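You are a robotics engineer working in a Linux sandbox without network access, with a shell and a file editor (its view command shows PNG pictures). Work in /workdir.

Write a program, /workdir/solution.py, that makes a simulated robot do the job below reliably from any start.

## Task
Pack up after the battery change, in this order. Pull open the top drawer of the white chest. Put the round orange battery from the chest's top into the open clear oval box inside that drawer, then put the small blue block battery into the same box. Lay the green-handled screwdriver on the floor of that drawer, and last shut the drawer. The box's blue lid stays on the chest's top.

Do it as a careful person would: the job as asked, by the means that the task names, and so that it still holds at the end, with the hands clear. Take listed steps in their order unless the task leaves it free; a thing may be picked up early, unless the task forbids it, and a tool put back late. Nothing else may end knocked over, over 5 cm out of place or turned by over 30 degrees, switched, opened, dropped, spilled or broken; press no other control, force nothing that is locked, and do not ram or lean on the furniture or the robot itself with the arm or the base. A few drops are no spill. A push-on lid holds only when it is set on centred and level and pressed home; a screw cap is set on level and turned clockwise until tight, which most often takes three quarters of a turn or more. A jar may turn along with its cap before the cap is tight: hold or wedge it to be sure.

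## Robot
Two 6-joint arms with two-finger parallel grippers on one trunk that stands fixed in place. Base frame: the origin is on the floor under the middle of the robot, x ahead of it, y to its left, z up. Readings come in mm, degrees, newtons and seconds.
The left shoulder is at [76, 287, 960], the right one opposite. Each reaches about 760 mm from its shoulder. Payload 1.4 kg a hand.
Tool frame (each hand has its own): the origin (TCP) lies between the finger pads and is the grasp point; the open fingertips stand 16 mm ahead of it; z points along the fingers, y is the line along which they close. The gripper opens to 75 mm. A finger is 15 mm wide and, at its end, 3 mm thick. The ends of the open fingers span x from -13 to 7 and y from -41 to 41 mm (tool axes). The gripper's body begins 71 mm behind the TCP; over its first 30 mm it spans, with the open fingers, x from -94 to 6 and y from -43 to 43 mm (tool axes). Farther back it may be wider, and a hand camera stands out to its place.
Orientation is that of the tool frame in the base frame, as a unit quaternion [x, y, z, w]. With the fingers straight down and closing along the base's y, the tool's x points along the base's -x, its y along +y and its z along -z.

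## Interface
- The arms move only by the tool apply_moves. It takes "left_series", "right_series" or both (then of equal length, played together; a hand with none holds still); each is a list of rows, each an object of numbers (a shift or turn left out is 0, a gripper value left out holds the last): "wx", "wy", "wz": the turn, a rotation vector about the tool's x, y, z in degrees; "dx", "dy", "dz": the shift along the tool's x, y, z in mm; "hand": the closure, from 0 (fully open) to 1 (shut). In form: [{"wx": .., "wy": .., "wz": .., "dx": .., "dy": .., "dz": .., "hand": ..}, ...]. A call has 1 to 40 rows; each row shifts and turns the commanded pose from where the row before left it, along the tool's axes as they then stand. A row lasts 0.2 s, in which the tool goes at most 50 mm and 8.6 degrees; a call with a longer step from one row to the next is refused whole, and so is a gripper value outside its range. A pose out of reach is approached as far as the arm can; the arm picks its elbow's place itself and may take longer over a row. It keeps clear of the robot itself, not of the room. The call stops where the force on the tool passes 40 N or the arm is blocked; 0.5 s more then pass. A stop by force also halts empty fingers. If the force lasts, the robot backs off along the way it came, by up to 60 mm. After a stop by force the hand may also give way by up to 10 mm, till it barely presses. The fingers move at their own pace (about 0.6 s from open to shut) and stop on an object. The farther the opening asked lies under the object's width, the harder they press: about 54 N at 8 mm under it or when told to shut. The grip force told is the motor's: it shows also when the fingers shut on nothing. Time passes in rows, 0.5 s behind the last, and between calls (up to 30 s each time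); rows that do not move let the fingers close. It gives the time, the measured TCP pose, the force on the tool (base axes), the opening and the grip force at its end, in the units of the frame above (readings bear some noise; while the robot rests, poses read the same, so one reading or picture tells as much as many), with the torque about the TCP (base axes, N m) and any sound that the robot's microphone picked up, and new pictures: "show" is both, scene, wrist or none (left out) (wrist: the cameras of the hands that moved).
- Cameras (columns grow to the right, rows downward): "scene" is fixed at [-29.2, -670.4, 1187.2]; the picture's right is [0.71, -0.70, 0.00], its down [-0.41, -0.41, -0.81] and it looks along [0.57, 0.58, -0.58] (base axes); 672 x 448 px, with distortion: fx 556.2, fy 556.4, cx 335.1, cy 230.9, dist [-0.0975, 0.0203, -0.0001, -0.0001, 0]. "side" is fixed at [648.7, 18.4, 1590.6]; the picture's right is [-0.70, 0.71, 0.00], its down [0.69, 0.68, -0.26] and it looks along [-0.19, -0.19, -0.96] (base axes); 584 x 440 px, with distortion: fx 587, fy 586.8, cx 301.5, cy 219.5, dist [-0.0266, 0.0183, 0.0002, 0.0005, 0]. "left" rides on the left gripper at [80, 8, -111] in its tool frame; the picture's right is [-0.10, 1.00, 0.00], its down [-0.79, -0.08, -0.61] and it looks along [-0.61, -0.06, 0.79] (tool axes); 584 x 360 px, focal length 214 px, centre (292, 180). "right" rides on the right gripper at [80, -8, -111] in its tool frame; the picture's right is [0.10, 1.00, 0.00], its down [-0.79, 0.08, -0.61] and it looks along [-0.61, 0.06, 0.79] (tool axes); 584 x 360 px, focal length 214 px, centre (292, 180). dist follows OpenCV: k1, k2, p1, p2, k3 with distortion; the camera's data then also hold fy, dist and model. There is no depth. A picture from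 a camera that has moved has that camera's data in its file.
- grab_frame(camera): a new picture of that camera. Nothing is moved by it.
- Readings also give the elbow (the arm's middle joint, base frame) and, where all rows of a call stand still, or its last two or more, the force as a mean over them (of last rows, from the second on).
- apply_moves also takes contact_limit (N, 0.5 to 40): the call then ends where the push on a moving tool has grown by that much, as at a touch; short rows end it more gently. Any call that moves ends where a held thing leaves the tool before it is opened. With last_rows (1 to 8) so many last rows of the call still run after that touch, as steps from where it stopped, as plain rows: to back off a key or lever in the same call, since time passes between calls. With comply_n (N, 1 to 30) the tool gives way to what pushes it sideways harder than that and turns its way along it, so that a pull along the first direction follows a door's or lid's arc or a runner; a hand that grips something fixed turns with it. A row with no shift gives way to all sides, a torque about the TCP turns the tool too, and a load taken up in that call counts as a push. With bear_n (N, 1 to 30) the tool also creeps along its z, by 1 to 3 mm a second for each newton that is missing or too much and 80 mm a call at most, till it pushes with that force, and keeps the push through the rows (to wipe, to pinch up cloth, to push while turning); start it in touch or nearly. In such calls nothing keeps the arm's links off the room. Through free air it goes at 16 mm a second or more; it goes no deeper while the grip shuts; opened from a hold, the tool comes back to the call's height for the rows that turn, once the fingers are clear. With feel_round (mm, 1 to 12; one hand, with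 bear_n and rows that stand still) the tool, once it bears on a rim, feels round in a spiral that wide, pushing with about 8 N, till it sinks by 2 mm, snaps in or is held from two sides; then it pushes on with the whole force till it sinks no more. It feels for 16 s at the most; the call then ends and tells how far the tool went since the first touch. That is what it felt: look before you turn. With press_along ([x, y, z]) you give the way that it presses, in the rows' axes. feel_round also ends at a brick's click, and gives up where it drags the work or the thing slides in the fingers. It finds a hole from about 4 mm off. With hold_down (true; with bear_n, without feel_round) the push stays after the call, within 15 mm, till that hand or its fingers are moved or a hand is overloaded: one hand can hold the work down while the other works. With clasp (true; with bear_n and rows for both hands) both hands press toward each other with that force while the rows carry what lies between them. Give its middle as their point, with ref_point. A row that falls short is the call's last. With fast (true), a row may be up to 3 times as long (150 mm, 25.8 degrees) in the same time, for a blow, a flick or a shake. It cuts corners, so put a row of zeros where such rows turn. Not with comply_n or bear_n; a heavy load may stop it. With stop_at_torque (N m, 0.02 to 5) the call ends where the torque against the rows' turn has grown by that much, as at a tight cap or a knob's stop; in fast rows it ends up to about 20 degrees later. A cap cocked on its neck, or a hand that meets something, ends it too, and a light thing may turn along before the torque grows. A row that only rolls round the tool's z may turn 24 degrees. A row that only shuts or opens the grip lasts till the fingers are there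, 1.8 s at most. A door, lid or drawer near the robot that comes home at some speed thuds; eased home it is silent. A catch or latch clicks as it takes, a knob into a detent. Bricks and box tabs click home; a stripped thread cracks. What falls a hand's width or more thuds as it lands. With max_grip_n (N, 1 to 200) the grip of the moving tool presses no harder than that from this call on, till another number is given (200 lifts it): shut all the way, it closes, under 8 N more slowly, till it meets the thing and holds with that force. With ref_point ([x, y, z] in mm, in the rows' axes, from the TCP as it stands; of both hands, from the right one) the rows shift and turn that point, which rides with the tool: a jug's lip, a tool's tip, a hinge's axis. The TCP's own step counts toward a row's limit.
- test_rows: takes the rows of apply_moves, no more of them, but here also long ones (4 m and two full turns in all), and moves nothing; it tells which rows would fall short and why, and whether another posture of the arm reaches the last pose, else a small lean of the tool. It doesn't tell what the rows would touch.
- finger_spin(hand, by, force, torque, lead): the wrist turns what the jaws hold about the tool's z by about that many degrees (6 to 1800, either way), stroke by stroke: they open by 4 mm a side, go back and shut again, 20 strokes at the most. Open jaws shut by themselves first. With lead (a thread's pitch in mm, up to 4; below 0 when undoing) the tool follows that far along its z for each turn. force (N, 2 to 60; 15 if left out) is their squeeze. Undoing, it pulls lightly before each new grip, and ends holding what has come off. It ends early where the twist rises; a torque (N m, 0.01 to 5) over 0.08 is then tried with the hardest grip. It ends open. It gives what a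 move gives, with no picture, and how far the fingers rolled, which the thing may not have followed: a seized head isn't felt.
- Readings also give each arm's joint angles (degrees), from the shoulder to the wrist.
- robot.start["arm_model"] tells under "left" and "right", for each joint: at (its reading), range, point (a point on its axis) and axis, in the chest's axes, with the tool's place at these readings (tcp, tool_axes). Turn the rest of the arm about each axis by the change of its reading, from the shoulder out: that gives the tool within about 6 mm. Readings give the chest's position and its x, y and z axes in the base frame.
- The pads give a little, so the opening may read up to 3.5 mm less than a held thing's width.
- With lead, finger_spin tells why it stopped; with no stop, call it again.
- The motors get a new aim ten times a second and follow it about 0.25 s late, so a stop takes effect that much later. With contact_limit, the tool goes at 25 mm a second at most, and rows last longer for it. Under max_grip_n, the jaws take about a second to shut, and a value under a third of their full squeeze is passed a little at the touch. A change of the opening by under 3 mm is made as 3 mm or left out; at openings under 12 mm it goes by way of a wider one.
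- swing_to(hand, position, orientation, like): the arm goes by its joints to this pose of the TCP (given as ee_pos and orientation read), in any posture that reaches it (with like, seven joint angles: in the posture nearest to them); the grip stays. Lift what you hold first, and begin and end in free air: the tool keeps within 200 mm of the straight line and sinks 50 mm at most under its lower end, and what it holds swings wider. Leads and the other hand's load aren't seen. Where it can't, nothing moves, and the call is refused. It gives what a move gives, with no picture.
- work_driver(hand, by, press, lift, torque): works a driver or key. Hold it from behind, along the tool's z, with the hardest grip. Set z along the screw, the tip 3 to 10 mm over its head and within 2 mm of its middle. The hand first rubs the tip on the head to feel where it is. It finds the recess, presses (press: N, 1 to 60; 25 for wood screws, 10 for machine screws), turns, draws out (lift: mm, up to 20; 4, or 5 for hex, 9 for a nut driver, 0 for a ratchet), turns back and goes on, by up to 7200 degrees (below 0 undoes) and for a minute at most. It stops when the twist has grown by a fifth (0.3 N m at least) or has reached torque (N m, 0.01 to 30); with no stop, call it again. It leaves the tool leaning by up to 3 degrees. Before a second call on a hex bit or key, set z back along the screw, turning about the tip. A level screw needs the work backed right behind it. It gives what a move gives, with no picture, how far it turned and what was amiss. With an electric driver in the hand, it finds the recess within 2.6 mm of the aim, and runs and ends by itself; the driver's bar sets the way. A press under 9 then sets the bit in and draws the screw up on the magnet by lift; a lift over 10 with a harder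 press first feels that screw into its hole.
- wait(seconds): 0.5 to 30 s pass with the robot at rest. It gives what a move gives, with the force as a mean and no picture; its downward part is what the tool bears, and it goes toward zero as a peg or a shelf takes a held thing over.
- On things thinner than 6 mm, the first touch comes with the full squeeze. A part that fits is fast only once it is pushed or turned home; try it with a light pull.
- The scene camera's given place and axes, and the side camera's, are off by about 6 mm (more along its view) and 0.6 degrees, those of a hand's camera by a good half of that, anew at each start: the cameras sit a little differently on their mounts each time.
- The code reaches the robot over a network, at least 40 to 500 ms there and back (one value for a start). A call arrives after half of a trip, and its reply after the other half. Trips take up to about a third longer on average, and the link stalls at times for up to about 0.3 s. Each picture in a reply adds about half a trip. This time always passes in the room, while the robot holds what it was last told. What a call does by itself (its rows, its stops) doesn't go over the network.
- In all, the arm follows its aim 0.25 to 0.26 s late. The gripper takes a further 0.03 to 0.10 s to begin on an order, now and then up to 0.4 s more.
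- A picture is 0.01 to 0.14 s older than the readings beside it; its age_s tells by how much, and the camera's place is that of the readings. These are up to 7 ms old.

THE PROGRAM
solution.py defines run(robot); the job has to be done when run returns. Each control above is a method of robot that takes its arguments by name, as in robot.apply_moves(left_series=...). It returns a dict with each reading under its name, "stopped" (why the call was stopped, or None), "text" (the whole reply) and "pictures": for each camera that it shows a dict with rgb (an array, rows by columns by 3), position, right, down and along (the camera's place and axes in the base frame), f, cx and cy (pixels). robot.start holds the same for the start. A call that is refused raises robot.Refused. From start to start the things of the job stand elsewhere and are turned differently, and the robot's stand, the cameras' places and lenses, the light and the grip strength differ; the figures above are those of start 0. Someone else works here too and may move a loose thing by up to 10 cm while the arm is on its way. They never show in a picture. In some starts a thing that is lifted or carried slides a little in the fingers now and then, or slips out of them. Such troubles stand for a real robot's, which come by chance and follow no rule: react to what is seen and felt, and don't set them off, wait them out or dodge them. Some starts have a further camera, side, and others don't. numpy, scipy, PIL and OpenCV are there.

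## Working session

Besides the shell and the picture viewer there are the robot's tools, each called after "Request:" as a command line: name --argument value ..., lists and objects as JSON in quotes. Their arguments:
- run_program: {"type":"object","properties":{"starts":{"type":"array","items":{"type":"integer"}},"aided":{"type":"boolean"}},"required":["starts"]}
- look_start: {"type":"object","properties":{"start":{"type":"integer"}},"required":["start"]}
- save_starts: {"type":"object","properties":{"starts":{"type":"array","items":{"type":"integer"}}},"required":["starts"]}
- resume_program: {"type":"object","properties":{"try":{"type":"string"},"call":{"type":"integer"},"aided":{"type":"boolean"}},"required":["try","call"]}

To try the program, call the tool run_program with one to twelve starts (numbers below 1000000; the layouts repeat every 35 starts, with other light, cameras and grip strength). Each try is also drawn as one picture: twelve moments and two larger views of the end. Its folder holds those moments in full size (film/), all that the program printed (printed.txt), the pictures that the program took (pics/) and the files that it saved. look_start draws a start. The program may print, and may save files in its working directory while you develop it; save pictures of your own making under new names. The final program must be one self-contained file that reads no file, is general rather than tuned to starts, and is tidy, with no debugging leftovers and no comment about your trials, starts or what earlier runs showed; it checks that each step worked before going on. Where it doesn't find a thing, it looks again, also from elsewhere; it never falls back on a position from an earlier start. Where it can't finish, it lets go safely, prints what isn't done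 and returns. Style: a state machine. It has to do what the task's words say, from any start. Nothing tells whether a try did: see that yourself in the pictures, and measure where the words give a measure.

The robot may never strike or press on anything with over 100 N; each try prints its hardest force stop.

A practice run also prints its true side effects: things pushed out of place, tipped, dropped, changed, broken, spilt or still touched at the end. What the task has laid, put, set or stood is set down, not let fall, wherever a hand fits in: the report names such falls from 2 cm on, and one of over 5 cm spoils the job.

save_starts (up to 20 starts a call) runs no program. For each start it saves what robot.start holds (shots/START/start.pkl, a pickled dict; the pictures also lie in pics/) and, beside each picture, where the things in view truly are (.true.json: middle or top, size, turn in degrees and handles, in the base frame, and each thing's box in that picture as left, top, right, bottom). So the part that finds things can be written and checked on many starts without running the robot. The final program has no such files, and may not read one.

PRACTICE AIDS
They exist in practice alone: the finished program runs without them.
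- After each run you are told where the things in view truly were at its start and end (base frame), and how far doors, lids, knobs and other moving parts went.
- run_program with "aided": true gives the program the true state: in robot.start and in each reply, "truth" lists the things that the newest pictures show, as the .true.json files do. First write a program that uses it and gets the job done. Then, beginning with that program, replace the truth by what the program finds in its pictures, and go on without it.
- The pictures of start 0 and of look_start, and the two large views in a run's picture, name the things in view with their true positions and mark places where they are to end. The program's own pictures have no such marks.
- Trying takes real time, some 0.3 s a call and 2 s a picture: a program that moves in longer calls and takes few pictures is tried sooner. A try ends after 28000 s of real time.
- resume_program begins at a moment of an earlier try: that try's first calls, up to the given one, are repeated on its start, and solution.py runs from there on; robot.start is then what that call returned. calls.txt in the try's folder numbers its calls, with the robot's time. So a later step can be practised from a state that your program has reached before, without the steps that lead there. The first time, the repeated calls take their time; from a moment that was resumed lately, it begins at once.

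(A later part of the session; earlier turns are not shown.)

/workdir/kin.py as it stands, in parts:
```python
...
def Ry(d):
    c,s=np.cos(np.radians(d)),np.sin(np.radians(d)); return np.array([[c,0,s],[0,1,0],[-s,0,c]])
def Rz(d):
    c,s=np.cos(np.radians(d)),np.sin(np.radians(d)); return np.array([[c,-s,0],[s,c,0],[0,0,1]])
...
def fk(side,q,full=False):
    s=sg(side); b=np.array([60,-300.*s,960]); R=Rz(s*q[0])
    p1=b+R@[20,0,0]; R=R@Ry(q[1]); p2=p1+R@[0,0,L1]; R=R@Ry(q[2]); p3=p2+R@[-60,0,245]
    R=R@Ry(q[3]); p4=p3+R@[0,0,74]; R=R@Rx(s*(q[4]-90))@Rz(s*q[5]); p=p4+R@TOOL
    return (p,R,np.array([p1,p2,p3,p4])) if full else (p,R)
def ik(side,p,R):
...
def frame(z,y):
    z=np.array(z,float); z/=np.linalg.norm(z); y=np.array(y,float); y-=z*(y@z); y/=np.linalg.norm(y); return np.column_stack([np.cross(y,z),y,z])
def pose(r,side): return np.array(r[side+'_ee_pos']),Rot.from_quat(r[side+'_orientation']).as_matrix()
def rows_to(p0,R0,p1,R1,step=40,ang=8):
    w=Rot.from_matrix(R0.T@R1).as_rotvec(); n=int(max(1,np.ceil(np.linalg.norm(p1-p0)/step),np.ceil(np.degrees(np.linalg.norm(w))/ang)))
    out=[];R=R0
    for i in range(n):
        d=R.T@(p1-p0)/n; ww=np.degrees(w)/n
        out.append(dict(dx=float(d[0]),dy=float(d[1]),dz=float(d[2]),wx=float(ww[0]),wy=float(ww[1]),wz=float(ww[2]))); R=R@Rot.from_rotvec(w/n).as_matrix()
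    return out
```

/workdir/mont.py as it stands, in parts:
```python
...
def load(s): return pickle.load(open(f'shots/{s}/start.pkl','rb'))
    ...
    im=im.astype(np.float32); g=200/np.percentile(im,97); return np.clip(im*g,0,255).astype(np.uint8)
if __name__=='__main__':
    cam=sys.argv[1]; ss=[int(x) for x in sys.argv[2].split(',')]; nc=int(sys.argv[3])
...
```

Request:
run_program --starts '[9]' --aided true

```text
start 9: the program ran to its end; ended at 30 s after 31 calls; force stops 0; side effects: none; picture: runs/003_start9/film.png
truly, at the start (base frame, mm): top drawer middle [492.0, -295.0, 464.0], slid to 0.0 (shut 0.0, open 300.0); zinc-carbon battery middle [445.0, -255.0, 610.0], turned 64.0 degrees; block battery middle [396.0, -200.0, 612.0], turned -90.0 degrees; cross-head screwdriver middle [309.0, -380.0, 612.0], turned 68.0 degrees; blue box lid middle [590.0, -410.0, 608.0], turned -180.0 degrees
truly, at the end (base frame, mm): top drawer middle [492.0, -295.0, 464.0], slid to 0.0 (shut 0.0, open 300.0); zinc-carbon battery middle [445.0, -255.0, 610.0], turned 64.0 degrees; block battery middle [396.0, -200.0, 612.0], turned -90.0 degrees; cross-head screwdriver middle [309.0, -380.0, 612.0], turned 68.0 degrees; drawer lock middle [682.0, -176.0, 561.0], turned to -0.0 degrees (shut 0.0, open 90.0); blue box lid middle [590.0, -410.0, 608.0], turned -180.0 degrees
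truly, parts that move: top drawer slides from 0 (shut) to 300 (open) mm: 0 at the start, 0 to 0 on the way, 0 at the end; drawer lock turns from 0 (shut) to 90 (open) degrees: -0 at the start, -0 to -0 on the way, -0 at the end
2, 0.7]
right_torque: [0.09, 0.0, 0.03]
right_grip_width: 75.0
right_grip_force: 0.1
right_joint angles: [23.1, 67.2, 0.0, 50.1, 63.2, 107.0, 23.6]
right_elbow: [302.0, -196.9, 1062.1]
chest position: [-0.0, 0.0, 960.1]
chest axes: [[1.0, 0.0001, 0.0], [-0.0001, 1.0, 0.0], [0.0, 0.0, 1.0]]
null t 25.4 err [1.5 3.3 5.4] [ 0.8 -0.6  0.5] F [-2.8, -1.3, 2.3] None
null t 26.4 err [1.5 3.3 5.4] [ 0.8 -0.6  0.5] F [-2.6, -0.6, 1.5] None
null t 27.2 err [1.5 3.3 5.4] [ 0.8 -0.6  0.5] F [-2.3, -1.7, 1.0] None
right hand would fall short: row 1 (row 1: the arm is stretched; short by 380.0 mm and 0.0 degrees; no clear posture reaches the last pose from here)
t: 28.5
left_ee_pos: [333.4, 34.8, 841.7]
left_orientation: [0.003, 1.0, -0.001, 0.005]
left_wrist_force: [0.3, -0.4, 0.1]
left_mean force: [0.2, -0.01, 0.22]
left_torque: [0.0, -0.02, 0.0]
left_grip_width: 75.0
left_grip_force: 0.0
left_joint angles: [40.0, 36.2, 0.0, 88.6, 54.7, 90.4, 39.7]
left_elbow: [195.1, 187.0, 1172.9]
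right_ee_pos: [500.2, -147.6, 763.9]
right_orientation: [0.005, 0.989, -0.141, 0.05]
right_wrist_force: [-6.1, -3.1, -0.2]
right_mean force: [-8.29, -3.27, 1.3]
right_torque: [0.03, -0.01, 0.01]
right_grip_width: 38.1
right_grip_force: 0.1
right_joint angles: [23.1, 67.8, 0.0, 49.4, 63.9, 107.1, 23.7]
right_elbow: [303.0, -195.9, 1060.1]
right joints allow a turn about the tool's z of: [90.0, -90.0]
chest position: [-0.0, 0.0, 960.1]
chest axes: [[1.0, 0.0, 0.0], [0.0, 1.0, 0.0], [0.0, 0.0, 1.0]]
[{'name': 'top drawer', 'centre': [492.0, -295.0, 464.0], 'handles': [[490.0, -120.0, 492.0]], 'moves': 'slides', 'axis': [0.0, 1.0, 0.0], 'now': 0.0, 'shut_open': [0.0, 300.0]}, {'name': 'zinc-carbon battery', 'centre': [445.0, -255.0, 610.0], 'size': [50.0, 14.0, 14.0], 'yaw': 64.0, 'tilt': 0, 'foot_top_z': [603.0, 617.0]}, {'name': 'block battery', 'centre': [396.0, -200.0, 612.0], 'size': [26.0, 18.0, 48.0], 'yaw': -90.0, 'tilt': 90, 'foot_top_z': [603.0, 620.0]}, {'name': 'cross-head screwdriver', 'centre': [309.0, -380.0, 612.0], 'size': [170.0, 18.0, 18.0], 'yaw': 68.0, 'tilt': 0, 'foot_top_z': [603.0, 621.0]}, {'name': 'drawer lock', 'centre': [682.0, -176.0, 561.0], 'moves': 'turns', 'axis': [0.0, -1.0, 0.0], 'pivot': [682.0, -151.0, 561.0], 'now': -0.0, 'shut_open': [0.0, 90.0]}, {'name': 'blue box lid', 'centre': [590.0, -410.0, 608.0], 'size': [186.0, 103.0, 11.0], 'yaw': -180.0, 'tilt': 0, 'foot_top_z': [603.0, 614.0]}]
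0.0 29.9
taken ['stopped', 'text', 'taken', 'truth', 'pictures']
```

```bash
cd /workdir; ls runs runs/003_start9 runs/003_start9/*/; cut -c1-250 runs/003_start9/printed.txt | sed -n 2,50p; head -5 runs/003_start9/calls.txt
```

```text
runs:
003_start9

runs/003_start9:
calls.txt
film
film.png
pics
printed.txt
solution.py

runs/003_start9/film/:
00_0s.png
01_6s.png
02_6s.png
03_11s.png
04_17s.png
05_17s.png
06_23s.png
07_23s.png
08_29s.png
09_30s.png
10_30s.png
11_30s.png

runs/003_start9/pics/:
000_left.json
000_left.png
000_right.json
000_right.png
000_scene.json
000_scene.png
000_side.json
000_side.png
033_right.json
033_right.png
035_right.json
035_right.png
036_scene.json
036_scene.png
null t 0.8 err [0.  0.2 0. ] [0. 0. 0.] F [-0.2, 1.0, 0.5] None
t: 0.8
left_ee_pos: [333.4, 34.8, 841.7]
left_orientation: [0.003, 1.0, -0.001, 0.005]
left_wrist_force: [-0.1, -1.1, 0.4]
left_mean force: [-0.33, -0.2, -0.06]
left_torque: [-0.01, -0.01, 0.0]
left_grip_width: 75.0
left_grip_force: 0.0
left_joint angles: [40.0, 36.2, 0.0, 88.6, 54.7, 90.4, 39.7]
left_elbow: [195.1, 187.0, 1172.9]
right_ee_pos: [338.4, -304.6, 864.9]
right_orientation: [-0.004, 1.0, 0.003, -0.003]
right_wrist_force: [-0.2, 1.0, 0.5]
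right_mean force: [0.07, 0.13, 0.08]
right_torque: [-0.01, 0.0, 0.03]
right_grip_width: 75.0
right_grip_force: 0.0
right_joint angles: [-0.9, 16.7, 0.0, 112.4, 51.3, 89.7, -1.4]
right_elbow: [156.2, -301.0, 1212.9]
right joints allow a turn about the tool's z of: [120.0, -120.0]
chest position: [-0.0, 0.0, 960.1]
chest axes: [[1.0, 0.0, 0.0], [0.0, 1.0, 0.0], [0.0, 0.0, 1.0]]
['stopped', 'text', 't', 'left_ee_pos', 'left_orientation', 'left_wrist_force', 'left_mean force', 'left_torque', 'left_grip_width', 'left_grip_force', 'left_joint angles', 'left_elbow', 'right_ee_pos', 'right_orientation', 'right_wrist_force', 'righ
null t 1.7 err [0.  0.2 0. ] [0. 0. 0.] F [-1.2, -0.8, 0.6] None
null t 2.6 err [0.  0.2 0. ] [0. 0. 0.] F [-0.8, -0.2, -1.0] None
null t 3.5 err [0.  0.2 0. ] [0. 0. 0.] F [-0.1, -0.2, -0.2] None
[100, 0, 0] t 4.8 err [-2.  -0.4  3.3] [ 0.  -0.3  0.1] F [-7.5, -0.4, -1.4] None
[0, 0, -80] t 6.0 err [ 1.7 -0.7  5. ] [ 0.  -0.8  0.1] F [2.4, -0.7, 2.0] None
[0, 0, -2] t 6.8 err [ 1.8 -0.5  5.7] [ 0.  -0.7  0.1] F [0.0, -0.2, 2.2] None
[0, 0, -2] t 7.8 err [ 2.  -0.3  4.9] [ 0.  -0.7  0.1] F [-0.8, 0.4, 1.2] None
[0, 0, -2] t 8.7 err [ 2.3 -0.5  5. ] [ 0.  -0.7  0.1] F [-1.0, -0.1, 2.1] None
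[0, 0, 2] t 9.6 err [ 2.3 -0.9  3.1] [ 0.  -0.7  0.1] F [-0.1, -0.8, 0.8] None
[0, 0, 2] t 10.4 err [ 2.1 -0.7  1.1] [ 0.  -0.7  0.1] F [-0.2, 0.7, 0.9] None
[0, 0, 2] t 11.3 err [ 0.4 -0.8 -0.6] [-0.1 -0.2  0.1] F [-2.3, -1.1, -0.5] None
[0, 0, 5] t 12.3 err [-3.2 -0.3 -4.7] [-0.   0.7  0.1] F [-1.6, 0.2, -1.5] None
[0, 2, 0] t 13.2 err [-3.1 -0.9 -4.6] [-0.   0.7  0. ] F [0.2, -1.4, -0.8] None
[0, 2, 0] t 14.1 err [-3.4 -0.9 -4.2] [0.1 0.8 0. ] F [-0.1, -1.6, -0.9] None
[0, 2, 0] t 15.0 err [-3.3 -1.5 -4.5] [-0.   0.7  0. ] F [1.0, 0.0, -1.0] None
[0, 5, 0] t 15.9 err [-3.2 -1.  -4.2] [-0.   0.7  0.1] F [2.0, -0.6, -0.7] None
[0, -5, 0] t 16.8 err [-3.3  1.7 -4.5] [-0.   0.8  0. ] F [-2.5, 1.5, -1.6] None
[0, -5, 0] t 17.7 err [-3.3  1.5 -4.2] [-0.   0.7  0. ] F [3.4, 0.2, -1.3] None
[0, 0, 50] t 18.8 err [-2.7  1.5 -4.9] [-0.   0.8 -0.1] F [2.8, 0.6, -2.0] None
[0, 0, 0] t 19.7 err [-2.6  1.5 -5.1] [-0.   0.8 -0.1] F [0.7, 0.8, -2.4] None
[0, 0, 0] t 20.6 err [-2.5  1.4 -5. ] [-0.   0.8 -0.1] F [2.4, -0.4, -1.8] None
wait t 23.3 err [-2.4  1.4 -4.8] [-0.   0.8 -0.1] F [1.6, -0.1, -1.5] None
[ 22.9  68.2  49.7  63.6 107.5  23.9]
swing t 24.6 err [1.4 3.5 5.5] [ 0.7 -0.6  0.6] F [-8.6, -4.2, 0.7] None
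t: 24.6
1 0.8 s apply_moves
2 1.7 s apply_moves
3 2.6 s apply_moves
4 3.5 s apply_moves
5 4.8 s apply_moves
```

```bash
cd /workdir; cat > dev.py <<'E'
np.set_printoptions(precision=1,suppress=True)
class H:
    def __init__(s,robot,side,log):
        s.r=robot; s.side=side; s.p,s.R=pose(robot.start,side); s.log=log; s.last=robot.start
    def rep(s,tag,r):
        s.last=r; m,M=pose(r,s.side)
        print(tag,'t',r['t'],'at',m,'err',m-s.p,np.degrees(Rot.from_matrix(M@s.R.T).as_rotvec()),'F',r[s.side+'_wrist_force'],'w',r[s.side+'_grip_width'],r['stopped'])
        s.log.append(dict(tag=tag,side=s.side,cmd=(s.p.copy(),s.R.copy()),r=dict(r))); return r
    def go(s,p,R=None,tag='go',step=40,**k):
        R=s.R if R is None else R; p=np.array(p,float)
        r=s.r.apply_moves(**{s.side+'_series':rows_to(s.p,s.R,p,R,step)},**k); s.p,s.R=p,R; s.rep(tag,r)
        if r['stopped']: s.p,s.R=pose(r,s.side)
        return r
    def swing(s,p,R,tag='swing'):
        p=np.array(p,float); r=s.r.swing_to(hand=s.side,position=p.tolist(),orientation=Rot.from_matrix(R).as_quat().tolist()); s.p,s.R=p,R; return s.rep(tag,r)
    def grip(s,w,**k):
        return s.rep('grip',s.r.apply_moves(**{s.side+'_series':[dict(hand=1-w/75)]},**k))
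    def look(s,tag='look',show='wrist'):
        return s.rep(tag,s.r.apply_moves(**{s.side+'_series':[{}]},show=show))
def truth(r): return {t['name']:t for t in r['truth']}
E
cat kin.py dev.py > solution.py; cat >> solution.py <<'E'
def run(robot):
    log=[]; T=truth(robot.start); h=H(robot,'right',log)
    Hd=np.array(T['top drawer']['handles'][0]); n=np.array(T['top drawer']['axis'])
    try:
        a=np.radians(35); R=Ry(-15)@frame([0,-np.sin(a),-np.cos(a)],[0,np.cos(a),-np.sin(a)])
        print(ik('right',Hd,R),ik('right',Hd+n*300,R),ik('right',Hd+n*200,R))
        h.go(Hd+n*100+[-40,0,280],R,show='both')
        h.go(Hd-R[:,2]*160,show='both')
        h.grip(30)
        h.go(Hd-R[:,2]*80,show='both')
        h.go(Hd-R[:,2]*35,show='both')
        h.go(Hd+[0,0,-4],step=10,contact_limit=12,show='both')
        h.grip(0,show='both')
        for k in range(5):
            r=h.go(h.p+n*50,step=15,show='both'); print(truth(r)['top drawer']['now'])
        h.grip(30); h.go(h.p-R[:,2]*50)
        h.go(h.p+[-50,0,200],show='both')
        r=h.go(Hd+[0,80,250],frame([0,0,-1],[0,1,0]),show='both'); print(r['truth'])
        r=h.go(Hd+[-60,40,200],frame([-.3,0,-1],[0,1,0]),show='both'); print(r['truth'])
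        h.go([400,-400,850],frame([0,0,-1],[0,1,0]),show='both')
        print(robot.grab_frame(camera='side')['truth'])
    finally:
        pickle.dump(log,open('log.pkl','wb'))
E
```

```text
(no output)
```

Request:
run_program --starts '[9]' --aided true

```text
start 9: the program ran to its end; ended at 26 s after 19 calls; force stops 0; side effects: none; picture: runs/004_start9/film.png
truly, at the start (base frame, mm): top drawer middle [492.0, -295.0, 464.0], slid to 0.0 (shut 0.0, open 300.0); zinc-carbon battery middle [445.0, -255.0, 610.0], turned 64.0 degrees; block battery middle [396.0, -200.0, 612.0], turned -90.0 degrees; cross-head screwdriver middle [309.0, -380.0, 612.0], turned 68.0 degrees; blue box lid middle [590.0, -410.0, 608.0], turned -180.0 degrees
truly, at the end (base frame, mm): top drawer middle [492.0, -295.0, 464.0], slid to 0.0 (shut 0.0, open 300.0); zinc-carbon battery middle [445.0, -255.0, 610.0], turned 64.0 degrees; block battery middle [396.0, -200.0, 612.0], turned -90.0 degrees; cross-head screwdriver middle [309.0, -380.0, 612.0], turned 68.0 degrees; blue box lid middle [590.0, -410.0, 608.0], turned -180.0 degrees; drawer lock middle [682.0, -176.0, 561.0], turned to -0.0 degrees (shut 0.0, open 90.0); middle drawer middle [492.0, -298.0, 287.0], slid to 0.0 (shut 0.0, open 300.0)
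truly, parts that move: top drawer slides from 0 (shut) to 300 (open) mm: 0 at the start, 0 to 0 on the way, 0 at the end; drawer lock turns from 0 (shut) to 90 (open) degrees: -0 at the start, -0 to -0 on the way, -0 at the end; middle drawer slides from 0 (shut) to 300 (open) mm: 0 at the start, 0 to 0 on the way, 0 at the end
 5.8  2. ] F [-9.9, 2.9, 4.5] w 30.1 None
[{'name': 'top drawer', 'centre': [492.0, -295.0, 464.0], 'handles': [[490.0, -120.0, 492.0]], 'moves': 'slides', 'axis': [0.0, 1.0, 0.0], 'now': 0.0, 'shut_open': [0.0, 300.0]}, {'name': 'zinc-carbon battery', 'centre': [445.0, -255.0, 610.0], 'size': [50.0, 14.0, 14.0], 'yaw': 64.0, 'tilt': 0, 'foot_top_z': [603.0, 617.0]}, {'name': 'block battery', 'centre': [396.0, -200.0, 612.0], 'size': [26.0, 18.0, 48.0], 'yaw': -90.0, 'tilt': 90, 'foot_top_z': [603.0, 620.0]}, {'name': 'cross-head screwdriver', 'centre': [309.0, -380.0, 612.0], 'size': [170.0, 18.0, 18.0], 'yaw': 68.0, 'tilt': 0, 'foot_top_z': [603.0, 621.0]}, {'name': 'blue box lid', 'centre': [590.0, -410.0, 608.0], 'size': [186.0, 103.0, 11.0], 'yaw': -180.0, 'tilt': 0, 'foot_top_z': [603.0, 614.0]}, {'name': 'drawer lock', 'centre': [682.0, -176.0, 561.0], 'moves': 'turns', 'axis': [0.0, -1.0, 0.0], 'pivot': [682.0, -151.0, 561.0], 'now': -0.0, 'shut_open': [0.0, 90.0]}, {'name': 'middle drawer', 'centre': [492.0, -298.0, 287.0], 'handles': [[490.0, -120.0, 308.0]], 'moves': 'slides', 'axis': [0.0, 1.0, 0.0], 'now': 0.0, 'shut_open': [0.0, 300.0]}]
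go t 25.4 at [ 394.6 -458.   686.7] err [  -5.4  -58.  -163.3] [18.6 25.1  8.6] F [5.9, -0.4, -2.1] w 30.1 stopped in row 5 (right hand): the arm was blocked; the commanded pose is now the measured one
[{'name': 'top drawer', 'centre': [492.0, -295.0, 464.0], 'handles': [[490.0, -120.0, 492.0]], 'moves': 'slides', 'axis': [0.0, 1.0, 0.0], 'now': 0.0, 'shut_open': [0.0, 300.0]}, {'name': 'zinc-carbon battery', 'centre': [445.0, -255.0, 610.0], 'size': [50.0, 14.0, 14.0], 'yaw': 64.0, 'tilt': 0, 'foot_top_z': [603.0, 617.0]}, {'name': 'block battery', 'centre': [396.0, -200.0, 612.0], 'size': [26.0, 18.0, 48.0], 'yaw': -90.0, 'tilt': 90, 'foot_top_z': [603.0, 620.0]}, {'name': 'cross-head screwdriver', 'centre': [309.0, -380.0, 612.0], 'size': [170.0, 18.0, 18.0], 'yaw': 68.0, 'tilt': 0, 'foot_top_z': [603.0, 621.0]}, {'name': 'blue box lid', 'centre': [590.0, -410.0, 608.0], 'size': [186.0, 103.0, 11.0], 'yaw': -180.0, 'tilt': 0, 'foot_top_z': [603.0, 614.0]}, {'name': 'drawer lock', 'centre': [682.0, -176.0, 561.0], 'moves': 'turns', 'axis': [0.0, -1.0, 0.0], 'pivot': [682.0, -151.0, 561.0], 'now': -0.0, 'shut_open': [0.0, 90.0]}, {'name': 'middle drawer', 'centre': [492.0, -298.0, 287.0], 'handles': [[490.0, -120.0, 308.0]], 'moves': 'slides', 'axis': [0.0, 1.0, 0.0], 'now': 0.0, 'shut_open': [0.0, 300.0]}]
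```

```bash
cd /workdir; grep -v "^\[{" runs/004_start9/printed.txt | cut -c1-260; ls runs/004_start9
```

```text
None None None
go t 1.6 at [ 400.2 -145.6  814.9] err [ -49.8 -125.6   42.9] [16.2  6.6  2.6] F [-4.6, -2.2, 1.0] w 75.0 None
go t 2.8 at [ 400.3 -145.5  814.9] err [ -55.8 -117.3  196.3] [16.2  6.5  2.6] F [-5.3, -3.7, 1.1] w 75.0 None
grip t 4.1 at [ 400.2 -145.3  814.9] err [ -55.9 -117.1  196.3] [16.2  6.4  2.4] F [-3.9, -2.4, -0.6] w 30.4 None
go t 5.2 at [ 411.7 -167.5  741.7] err [-61.3 -93.4 186.4] [16.6  6.   2.3] F [3.0, 2.0, -0.4] w 30.4 None
go t 6.5 at [ 416.5 -183.8  699.8] err [-66.1 -83.9 180.1] [16.2  6.4  2.3] F [2.0, 2.4, -0.3] w 30.4 None
go t 8.9 at [ 418.8 -196.3  663.8] err [-71.2 -76.3 175.8] [16.   6.6  2.3] F [-2.0, 0.2, 2.4] w 30.4 None
grip t 10.2 at [ 418.9 -196.1  662.7] err [-71.1 -76.1 174.7] [16.   6.7  2.3] F [-2.3, -0.1, 2.6] w 0.0 None
go t 11.9 at [ 419.4 -150.5  677.1] err [-70.6 -80.5 189.1] [16.1  6.5  2.3] F [-5.0, -3.0, 2.9] w 0.0 None
0.0
go t 13.2 at [ 419.3 -133.2  682.7] err [ -70.7 -113.2  194.7] [16.1  6.4  2.3] F [-2.6, -1.7, 1.4] w 0.0 None
0.0
go t 14.3 at [ 419.4 -133.1  682.7] err [ -70.6 -163.1  194.7] [16.1  6.4  2.3] F [-2.8, -2.2, 2.3] w 0.0 None
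0.0
go t 15.4 at [ 419.4 -133.1  682.7] err [ -70.6 -213.1  194.7] [16.1  6.4  2.3] F [-2.5, -2.8, 1.5] w 0.0 None
0.0
go t 16.6 at [ 419.4 -133.   682.7] err [ -70.6 -263.   194.7] [16.1  6.4  2.4] F [-2.2, -1.8, 1.7] w 0.0 None
0.0
grip t 17.9 at [ 419.4 -132.9  682.6] err [ -70.6 -262.9  194.6] [16.1  6.4  2.4] F [-1.2, -1.4, 0.4] w 30.1 None
go t 18.8 at [ 418.4 -132.4  682.8] err [ -61.  -291.1  155.2] [16.   6.5  2.3] F [-2.0, -2.1, 0.9] w 30.1 None
go t 19.9 at [ 409.1 -144.2  737.3] err [ -20.3 -302.9    9.7] [16.   6.6  2.3] F [5.5, 4.4, -3.2] w 30.1 None
go t 22.0 at [ 475.2 -340.1  700.5] err [ -14.8 -300.1  -41.5] [15.1  6.3  2. ] F [-10.7, 2.0, 3.3] w 30.1 None
go t 23.5 at [ 412.3 -368.4  648.3] err [ -17.7 -288.4  -43.7] [15.5  5.8  2. ] F [-9.9, 2.9, 4.5] w 30.1 None
go t 25.4 at [ 394.6 -458.   686.7] err [  -5.4  -58.  -163.3] [18.6 25.1  8.6] F [5.9, -0.4, -2.1] w 30.1 stopped in row 5 (right hand): the arm was blocked; the commanded pose is now the measured one
calls.txt
film
film.png
log.pkl
pics
printed.txt
solution.py
```

View /workdir/runs/004_start9/film.png

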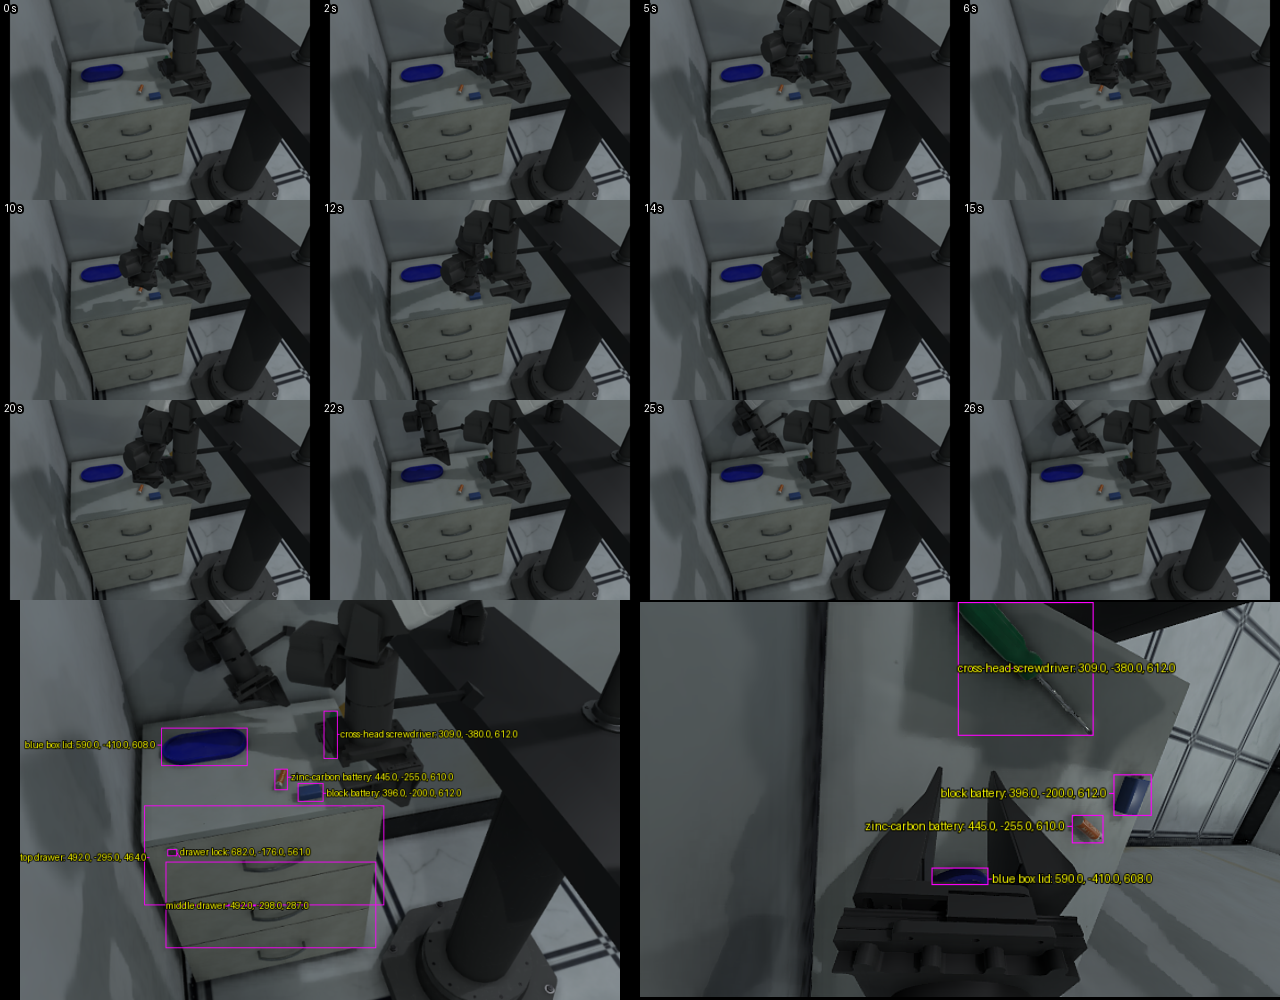

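```bash
cd /workdir; python3 -c "
import pickle
L=pickle.load(open('runs/004_start9/log.pkl','rb'))
for e in L[:9]:
    r=e['r']; print([k for k in r if not k.startswith(('left','right','chest')) ], [l for l in r['text'].split('\n') if not l.startswith(('left_','right_','chest','t:'))])
"
cat > lay.py <<'E'
import json,glob,numpy as np
def layout(s):
    T={}
    for f in glob.glob(f'/workdir/shots/{s%35}/pics/*.true.json'):
        for t in json.load(open(f))['things']: T[t['name']]=t
    n=np.array(T['top drawer']['axis']); n/=np.linalg.norm(n)
    C=np.column_stack([np.cross(-n,[0,0,1]),-n,[0,0,1]])
    # origin: under the handle's grasp point
    H=np.array(T['top drawer']['handles'][0]); return T,C,H
E
cat > reach.py <<'E'
from kin import *; from lay import *
for s in range(35):
    T,C,H=layout(s); n=-C[:,1]; out=f'{s:2d} '
    for side in ('left','right'):
        best=None
        for tilt in range(20,75,5):
          for lean in range(-50,51,10):
            for flip in (1,-1):
              for tw in (0,-15,15):
                a=np.radians(tilt); R=C@frame([0,np.sin(a),-np.cos(a)],flip*np.array([0,np.cos(a),np.sin(a)]))@Ry(lean)@Rz(tw)
                far=-1
                for d in range(0,301,25):
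                    if ik(side,H+n*d,R) is None: break
                    far=d
                c=(-far,abs(tw),abs(lean)+abs(tilt-40))
                if far>=0 and (best is None or c<best[0]): best=(c,tilt,lean,flip,tw,far)
        out+=f' {side} {best[1:] if best else None}'.ljust(34)
    print(out, H[:2], (C.T@(np.array([0,0,0])-H))[:2].round())
E
python3 reach.py
```

```text
['stopped', 'text', 't', 'truth', 'pictures'] ['right hand out of reach, approached as far as the arm can: row 5 (row 5: the arm would meet the other arm; short by 23.0 mm and 3.0 degrees)', "right joints allow a turn about the tool's z of: [80.0, 0.0]"]
['stopped', 'text', 't', 'truth', 'pictures'] ['right hand out of reach, approached as far as the arm can: row 1 (row 1: the arm would meet the other arm; short by 38.0 mm and 0.0 degrees)', "right joints allow a turn about the tool's z of: [80.0, 0.0]"]
['stopped', 'text', 't', 'truth', 'pictures'] ["right joints allow a turn about the tool's z of: [80.0, 0.0]"]
['stopped', 'text', 't', 'truth', 'pictures'] ["right joints allow a turn about the tool's z of: [90.0, -70.0]"]
['stopped', 'text', 't', 'truth', 'pictures'] ["right joints allow a turn about the tool's z of: [90.0, -150.0]"]
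['stopped', 'text', 't', 'truth', 'pictures'] ["right joints allow a turn about the tool's z of: [90.0, -150.0]"]
['stopped', 'text', 't', 'truth', 'pictures'] ["right joints allow a turn about the tool's z of: [90.0, -150.0]"]
['stopped', 'text', 't', 'truth', 'pictures'] ["right joints allow a turn about the tool's z of: [80.0, -20.0]"]
['stopped', 'text', 't', 'truth', 'pictures'] ['right hand out of reach, approached as far as the arm can: row 2 (row 2: the arm would meet the other arm; short by 6.0 mm and 0.0 degrees)', "right joints allow a turn about the tool's z of: [80.0, 0.0]"]
 0  left (40, 0, 1, 0, 300)           right (35, -40, -1, 0, 300)       [537. -57.] [ 339. -420.]
 1  left (40, 0, -1, 0, 300)          right (20, -40, -1, 0, 300)       [502. -22.] [ 339. -371.]
 2  left (40, 0, -1, 0, 300)          right None                        [572.  49.] [ 439. -370.]
 3  left (40, 0, 1, 0, 300)           right (20, -50, -1, 0, 300)       [572. -22.] [ 389. -420.]
 4  left None                         right (25, -10, -1, 0, 300)       [ 390. -370.] [ 390. -370.]
 5  left (40, 0, -1, 0, 300)          right (20, -50, -1, 15, 225)      [502.  49.] [ 390. -320.]
 6  left (40, 0, 1, 0, 300)           right (20, -50, -1, 0, 300)       [572. -22.] [ 389. -420.]
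 7  left (40, 0, 1, 0, 300)           right (20, -50, -1, 0, 300)       [572. -22.] [ 389. -420.]
 8  left (40, 0, -1, 0, 300)          right None                        [572.  49.] [ 439. -370.]
 9  left (40, -30, -1, 0, 300)        right (20, -50, -1, 15, 150)      [ 490. -120.] [ 490. -120.]
10  left (40, -30, -1, 0, 300)        right (20, -50, -1, 15, 150)      [ 489. -120.] [ 489. -120.]
11  left (35, 0, -1, 0, 300)          right (25, -40, -1, 0, 300)       [431. -22.] [ 289. -320.]
12  left (40, 0, 1, 0, 300)           right (20, -50, -1, 15, 275)      [537.  14.] [ 390. -370.]
13  left (40, 0, -1, 0, 300)          right (20, -40, -1, 0, 300)       [502. -22.] [ 339. -371.]
14  left (40, 0, 1, 0, 300)           right (20, -50, -1, 15, 275)      [537.  14.] [ 390. -370.]
15  left (40, 0, -1, 0, 300)          right (20, -40, -1, 0, 300)       [502. -22.] [ 339. -371.]
16  left None                         right (25, 0, -1, 0, 300)         [ 390. -420.] [ 390. -420.]
17  left (40, 0, -1, 0, 300)          right (20, -50, -1, 0, 250)       [431.  49.] [ 339. -270.]
18  left (40, 0, 1, 0, 300)           right (35, -40, -1, 0, 300)       [537. -57.] [ 339. -420.]
19  left (40, 0, 1, 0, 300)           right (20, -50, -1, 0, 300)       [572. -22.] [ 389. -420.]
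20  left (40, 0, 1, 0, 300)           right (20, -50, -1, 0, 300)       [572. -22.] [ 389. -420.]
21  left (40, -30, -1, 0, 300)        right (20, -50, -1, 15, 225)      [ 440. -170.] [ 440. -170.]
22  left (40, 0, -1, 0, 300)          right (20, -40, -1, 0, 300)       [502. -22.] [ 339. -371.]
23  left (30, 0, -1, 0, 300)          right None                        [502. 403.] [640. -70.]
24  left (40, 0, 1, 0, 300)           right (35, -30, -1, 0, 300)       [502. -92.] [ 290. -420.]
25  left (40, 0, -1, 0, 300)          right None                        [572.  49.] [ 439. -370.]
26  left (40, 0, -1, 0, 300)          right (20, -40, -1, 0, 300)       [502. -22.] [ 339. -371.]
27  left None                         right (25, -10, -1, 0, 300)       [ 390. -370.] [ 390. -370.]
28  left (40, -30, -1, 0, 300)        right (20, -50, -1, 15, 150)      [ 490. -120.] [ 490. -120.]
29  left (40, 0, 1, 0, 300)           right (35, -40, -1, 0, 300)       [537. -57.] [ 339. -420.]
30  left None                         right (20, -40, -1, 0, 300)       [ 440. -270.] [ 440. -270.]
31  left (40, 0, 1, 0, 300)           right (35, -40, -1, 0, 300)       [537. -57.] [ 339. -420.]
32  left None                         right (20, -50, -1, 15, 250)      [ 490. -220.] [ 490. -220.]
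33  left None                         right (25, -10, -1, 0, 300)       [ 440. -420.] [ 440. -420.]
34  left None                         right (35, 0, -1, 0, 300)         [ 390. -470.] [ 390. -470.]
```

```bash
cd /workdir; python3 - <<'E'
s=open('dev.py').read()
s=s.replace("        if r['stopped']: s.p,s.R=pose(r,s.side)","        if 'out of reach' in r['text']: print([l for l in r['text'].split('\\n') if 'out of reach' in l]); raise SystemError\n        if r['stopped']: s.p,s.R=pose(r,s.side)")
open('dev.py','w').write(s)
E
cat kin.py dev.py > solution.py; cat >> solution.py <<'E'
def run(robot):
    log=[]; T=truth(robot.start); h=H(robot,'left',log); g=H(robot,'right',log)
    Hd=np.array(T['top drawer']['handles'][0]); n=np.array(T['top drawer']['axis']); n/=np.linalg.norm(n)
    C=np.column_stack([np.cross(-n,[0,0,1]),-n,[0,0,1]])
    try:
        g.swing(*fk('right',[-15,-10,115,60,90,0]))
        a=np.radians(40); R=C@frame([0,np.sin(a),-np.cos(a)],[0,-np.cos(a),-np.sin(a)])
        print(ik('left',Hd,R),ik('left',Hd+n*300,R),ik('left',Hd-R[:,2]*160,R))
        h.swing(Hd-R[:,2]*160+[0,0,150],R); h.look(show='both')
        h.go(Hd-R[:,2]*160,show='both')
        h.grip(30)
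        h.go(Hd-R[:,2]*80,show='both')
        h.go(Hd-R[:,2]*35,show='both')
        h.go(Hd+[0,0,-2],step=10,contact_limit=12,show='both')
        h.grip(0,show='both')
        for k in range(5):
            r=h.go(h.p+n*55,step=15,show='both'); print(truth(r)['top drawer']['now'])
        h.grip(30); h.go(h.p-R[:,2]*50)
        h.go(h.p+[0,0,200],show='both')
        r=h.swing(Hd+n*140+[0,0,250],C@frame([0,0.3,-1],[-1,0,0])); r=h.look(show='both'); print(r['truth'])
        r=h.go(Hd+n*60+[0,0,200],show='both')
        r=h.go(Hd+n*140+[0,0,140],show='both')
        h.go(h.p+[0,0,200])
        h.swing(*fk('left',[60,-30,130,60,90,0]))
        robot.grab_frame(camera='scene')
        print(robot.grab_frame(camera='side')['truth'])
    finally:
        pickle.dump(log,open('log.pkl','wb'))
E
```

```text
(no output)
```

Request:
run_program --starts '[1]' --aided true

```text
start 1: the program crashed; ended at 27 s after 17 calls; force stops 0; side effects: none; picture: runs/005_start1/film.png
truly, at the start (base frame, mm): top drawer middle [628.0, -144.0, 464.0], slid to 0.0 (shut 0.0, open 300.0); zinc-carbon battery middle [684.0, -106.0, 610.0], turned 14.0 degrees; block battery middle [492.0, -144.0, 612.0], turned -45.0 degrees; cross-head screwdriver middle [534.0, -219.0, 612.0], turned 80.0 degrees
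truly, at the end (base frame, mm): top drawer middle [442.0, 42.0, 464.0], slid to 263.1 (shut 0.0, open 300.0); zinc-carbon battery middle [684.0, -106.0, 610.0], turned 14.0 degrees; oval box middle [530.0, 117.0, 474.0], turned 127.0 degrees; block battery middle [492.0, -144.0, 612.0], turned -45.0 degrees; cross-head screwdriver middle [534.0, -219.0, 612.0], turned 80.0 degrees; top drawer inside top [483.0, 1.0, 425.0], turned -135.0 degrees; drawer lock middle [492.0, 261.0, 561.0], turned to -0.0 degrees (shut 0.0, open 90.0); stubby flat screwdriver middle [465.0, -167.0, 434.0], turned -43.0 degrees
truly, parts that move: top drawer slides from 0 (shut) to 300 (open) mm: 0 at the start, 0 to 263.1 on the way, 263.1 at the end; drawer lock turns from 0 (shut) to 90 (open) degrees: -0 at the start, -0 to -0 on the way, -0 at the end; middle drawer slides from 0 (shut) to 300 (open) mm: 0 at the start, 0 to 0 on the way, 0 at the end; bottom drawer slides from 0 (shut) to 300 (open) mm: 0 at the start, 0 to 0 on the way, 0 at the end
] [ 23.7  70.3 114.2 -42.5  76.5  73.4]
swing t 2.7 at [434.2  49.2 770.8] err [ 4.9 -1.5  6.2] [-0.  -1.2 -0.2] F [3.0, -1.2, 1.0] w 75.0 None
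look t 3.7 at [433.1  49.2 770.2] err [ 3.8 -1.5  5.6] [ 0.1 -1.  -0.2] F [0.7, 0.0, 2.4] w 75.0 None
go t 5.5 at [428.8  50.4 617. ] err [-0.5 -0.3  2.4] [ 0.3 -0.1 -0.2] F [-2.0, 1.3, 4.1] w 75.0 None
grip t 7.0 at [429.5  50.8 616.2] err [0.2 0.1 1.6] [ 0.1  0.  -0.1] F [-0.1, -0.1, 3.4] w 30.3 None
go t 8.4 at [469.7  13.1 558.5] err [ 4.1 -1.3  5.2] [-0.7 -0.8 -0.3] F [-2.6, 2.5, 4.5] w 30.3 None
go t 9.9 at [490.   -7.3 525.2] err [ 3.9 -1.2  6.4] [-0.7 -0.6 -0.2] F [-4.6, 3.8, 7.4] w 30.3 None
go t 12.4 at [505.7 -23.3 496.5] err [ 3.7 -1.3  6.5] [-0.6 -0.6 -0.3] F [-5.2, 4.5, 5.9] w 30.3 None
grip t 13.8 at [503.1 -19.5 492.2] err [1.1 2.5 2.2] [-0.2  1.7  1.9] F [-1.7, 1.7, 4.2] w 10.3 None
go t 15.7 at [471.6  14.9 492.3] err [ 8.5 -2.   2.3] [-1.  -0.3  3.1] F [3.6, -4.5, -0.7] w 10.5 None
46.0
go t 17.6 at [432.9  53.5 492.1] err [ 8.7 -2.3  2.1] [-1. -0.  3.] F [3.0, -3.9, 0.5] w 10.5 None
100.3
go t 19.5 at [393.3  91.9 491.9] err [ 8.  -2.8  1.9] [-0.8  0.5  2.7] F [1.7, -3.7, 0.4] w 10.5 None
154.9
go t 21.3 at [352.9 129.4 492.1] err [ 6.5 -4.2  2.1] [-0.8  1.4  2.4] F [1.7, -4.6, -0.1] w 10.5 None
207.4
go t 23.2 at [313.6 167.6 493.2] err [ 6.1 -4.9  3.2] [-1.6  1.5  2. ] F [2.8, -6.0, 0.0] w 10.5 None
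262.6
grip t 24.7 at [311.5 169.2 492.1] err [ 4.  -3.3  2.1] [-0.3  0.   0.1] F [2.3, -1.6, 0.0] w 30.4 None
go t 25.9 at [280.5 194.6 524.1] err [-4.3 -0.6 -4.2] [0.5 1.  0.3] F [0.2, -2.6, -4.2] w 30.4 None
go t 27.1 at [283.2 194.9 580.2] err [  -1.6   -0.3 -148.1] [0.4 0.4 0.3] F [-2.1, -0.8, -4.5] w 30.4 None
["left hand out of reach, approached as far as the arm can: row 2 (row 2: the arm would meet the robot's body; short by 25.0 mm and 0.0 degrees)"]
Traceback (most recent call last):
  File "solution.py", line 76, in run
    h.go(h.p+[0,0,200],show='both')
    ~~~~^^^^^^^^^^^^^^^^^^^^^^^^^^^
  File "solution.py", line 48, in go
    if 'out of reach' in r['text']: print([l for l in r['text'].split('\n') if 'out of reach' in l]); raise SystemError
                                                                                                      ^^^^^^^^^^^^^^^^^
SystemError
```

```bash
cd /workdir; cat > vw.py <<'E'
import sys,cv2,numpy as np,glob
def gain(im,pc=97):
    im=im.astype(np.float32); g=210/np.percentile(im,pc); return np.clip(im*g,0,255).astype(np.uint8)
def sheet(ims,nc,W=None,out='v/m.png'):
    if W: ims=[cv2.resize(i,(W,int(W*i.shape[0]/i.shape[1])),interpolation=cv2.INTER_AREA if W<i.shape[1] else cv2.INTER_CUBIC) for i in ims]
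    h=max(i.shape[0] for i in ims); w=max(i.shape[1] for i in ims); ims=[np.pad(i,((0,h-i.shape[0]),(0,w-i.shape[1]),(0,0))) for i in ims]
    while len(ims)%nc: ims.append(np.zeros_like(ims[0]))
    cv2.imwrite(out,np.vstack([np.hstack(ims[i:i+nc]) for i in range(0,len(ims),nc)]))
if __name__=='__main__':
    nc=int(sys.argv[1]); W=int(sys.argv[2]); ims=[]
    for f in sys.argv[3:]:
        im=gain(cv2.imread(f)); cv2.putText(im,f.split('/')[-1][:-4],(5,18),0,0.55,(0,255,255),1); ims.append(im)
    sheet(ims,nc,W)
E
ls runs/005_start1/pics | grep png | tr '\n' ' '; python3 -c "
import pickle
L=pickle.load(open('runs/005_start1/log.pkl','rb'))
for t in L[-1]['r']['truth']: print(t)
"; cd runs/005_start1/pics; F=$(ls *_left.png | sed -n '2p;3p;4p;5p;6p;9p'); S=$(ls *_scene.png | tail -1); S2=$(ls *_side.png | tail -1); L=$(ls *_left.png | tail -1); cd ../../..; python3 vw.py 3 584 $(for f in $F $L $S $S2; do echo runs/005_start1/pics/$f; done)
```

```text
000_left.png 000_right.png 000_scene.png 000_side.png 003_left.png 003_scene.png 004_left.png 004_scene.png 006_left.png 006_scene.png 007_left.png 007_scene.png 008_left.png 008_scene.png 009_left.png 009_scene.png 010_left.png 010_scene.png 011_left.png 011_scene.png 012_left.png 012_scene.png 013_left.png 013_scene.png 014_left.png 014_scene.png 017_left.png 017_scene.png {'name': 'top drawer', 'centre': [442.0, 42.0, 464.0], 'handles': [[316.0, 164.0, 492.0]], 'moves': 'slides', 'axis': [-0.71, 0.71, 0.0], 'now': 263.1, 'shut_open': [0.0, 300.0]}
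{'name': 'zinc-carbon battery', 'centre': [684.0, -106.0, 610.0], 'size': [50.0, 14.0, 14.0], 'yaw': 14.0, 'tilt': 0, 'foot_top_z': [603.0, 617.0]}
{'name': 'oval box', 'centre': [530.0, 117.0, 474.0], 'size': [179.0, 96.0, 98.0], 'yaw': 127.0, 'tilt': 0, 'foot_top_z': [425.0, 523.0]}
{'name': 'block battery', 'centre': [492.0, -144.0, 612.0], 'size': [26.0, 18.0, 48.0], 'yaw': -45.0, 'tilt': 90, 'foot_top_z': [603.0, 620.0]}
{'name': 'cross-head screwdriver', 'centre': [534.0, -219.0, 612.0], 'size': [170.0, 18.0, 18.0], 'yaw': 80.0, 'tilt': 0, 'foot_top_z': [603.0, 621.0]}
{'name': 'top drawer inside', 'top': [483.0, 1.0, 425.0], 'size': [366.0, 320.0], 'yaw': -135.0}
{'name': 'drawer lock', 'centre': [492.0, 261.0, 561.0], 'moves': 'turns', 'axis': [0.71, -0.71, 0.0], 'pivot': [473.0, 278.0, 561.0], 'now': -0.0, 'shut_open': [0.0, 90.0]}
{'name': 'stubby flat screwdriver', 'centre': [465.0, -167.0, 434.0], 'size': [90.0, 18.0, 18.0], 'yaw': -43.0, 'tilt': 0, 'foot_top_z': [425.0, 443.0]}
```

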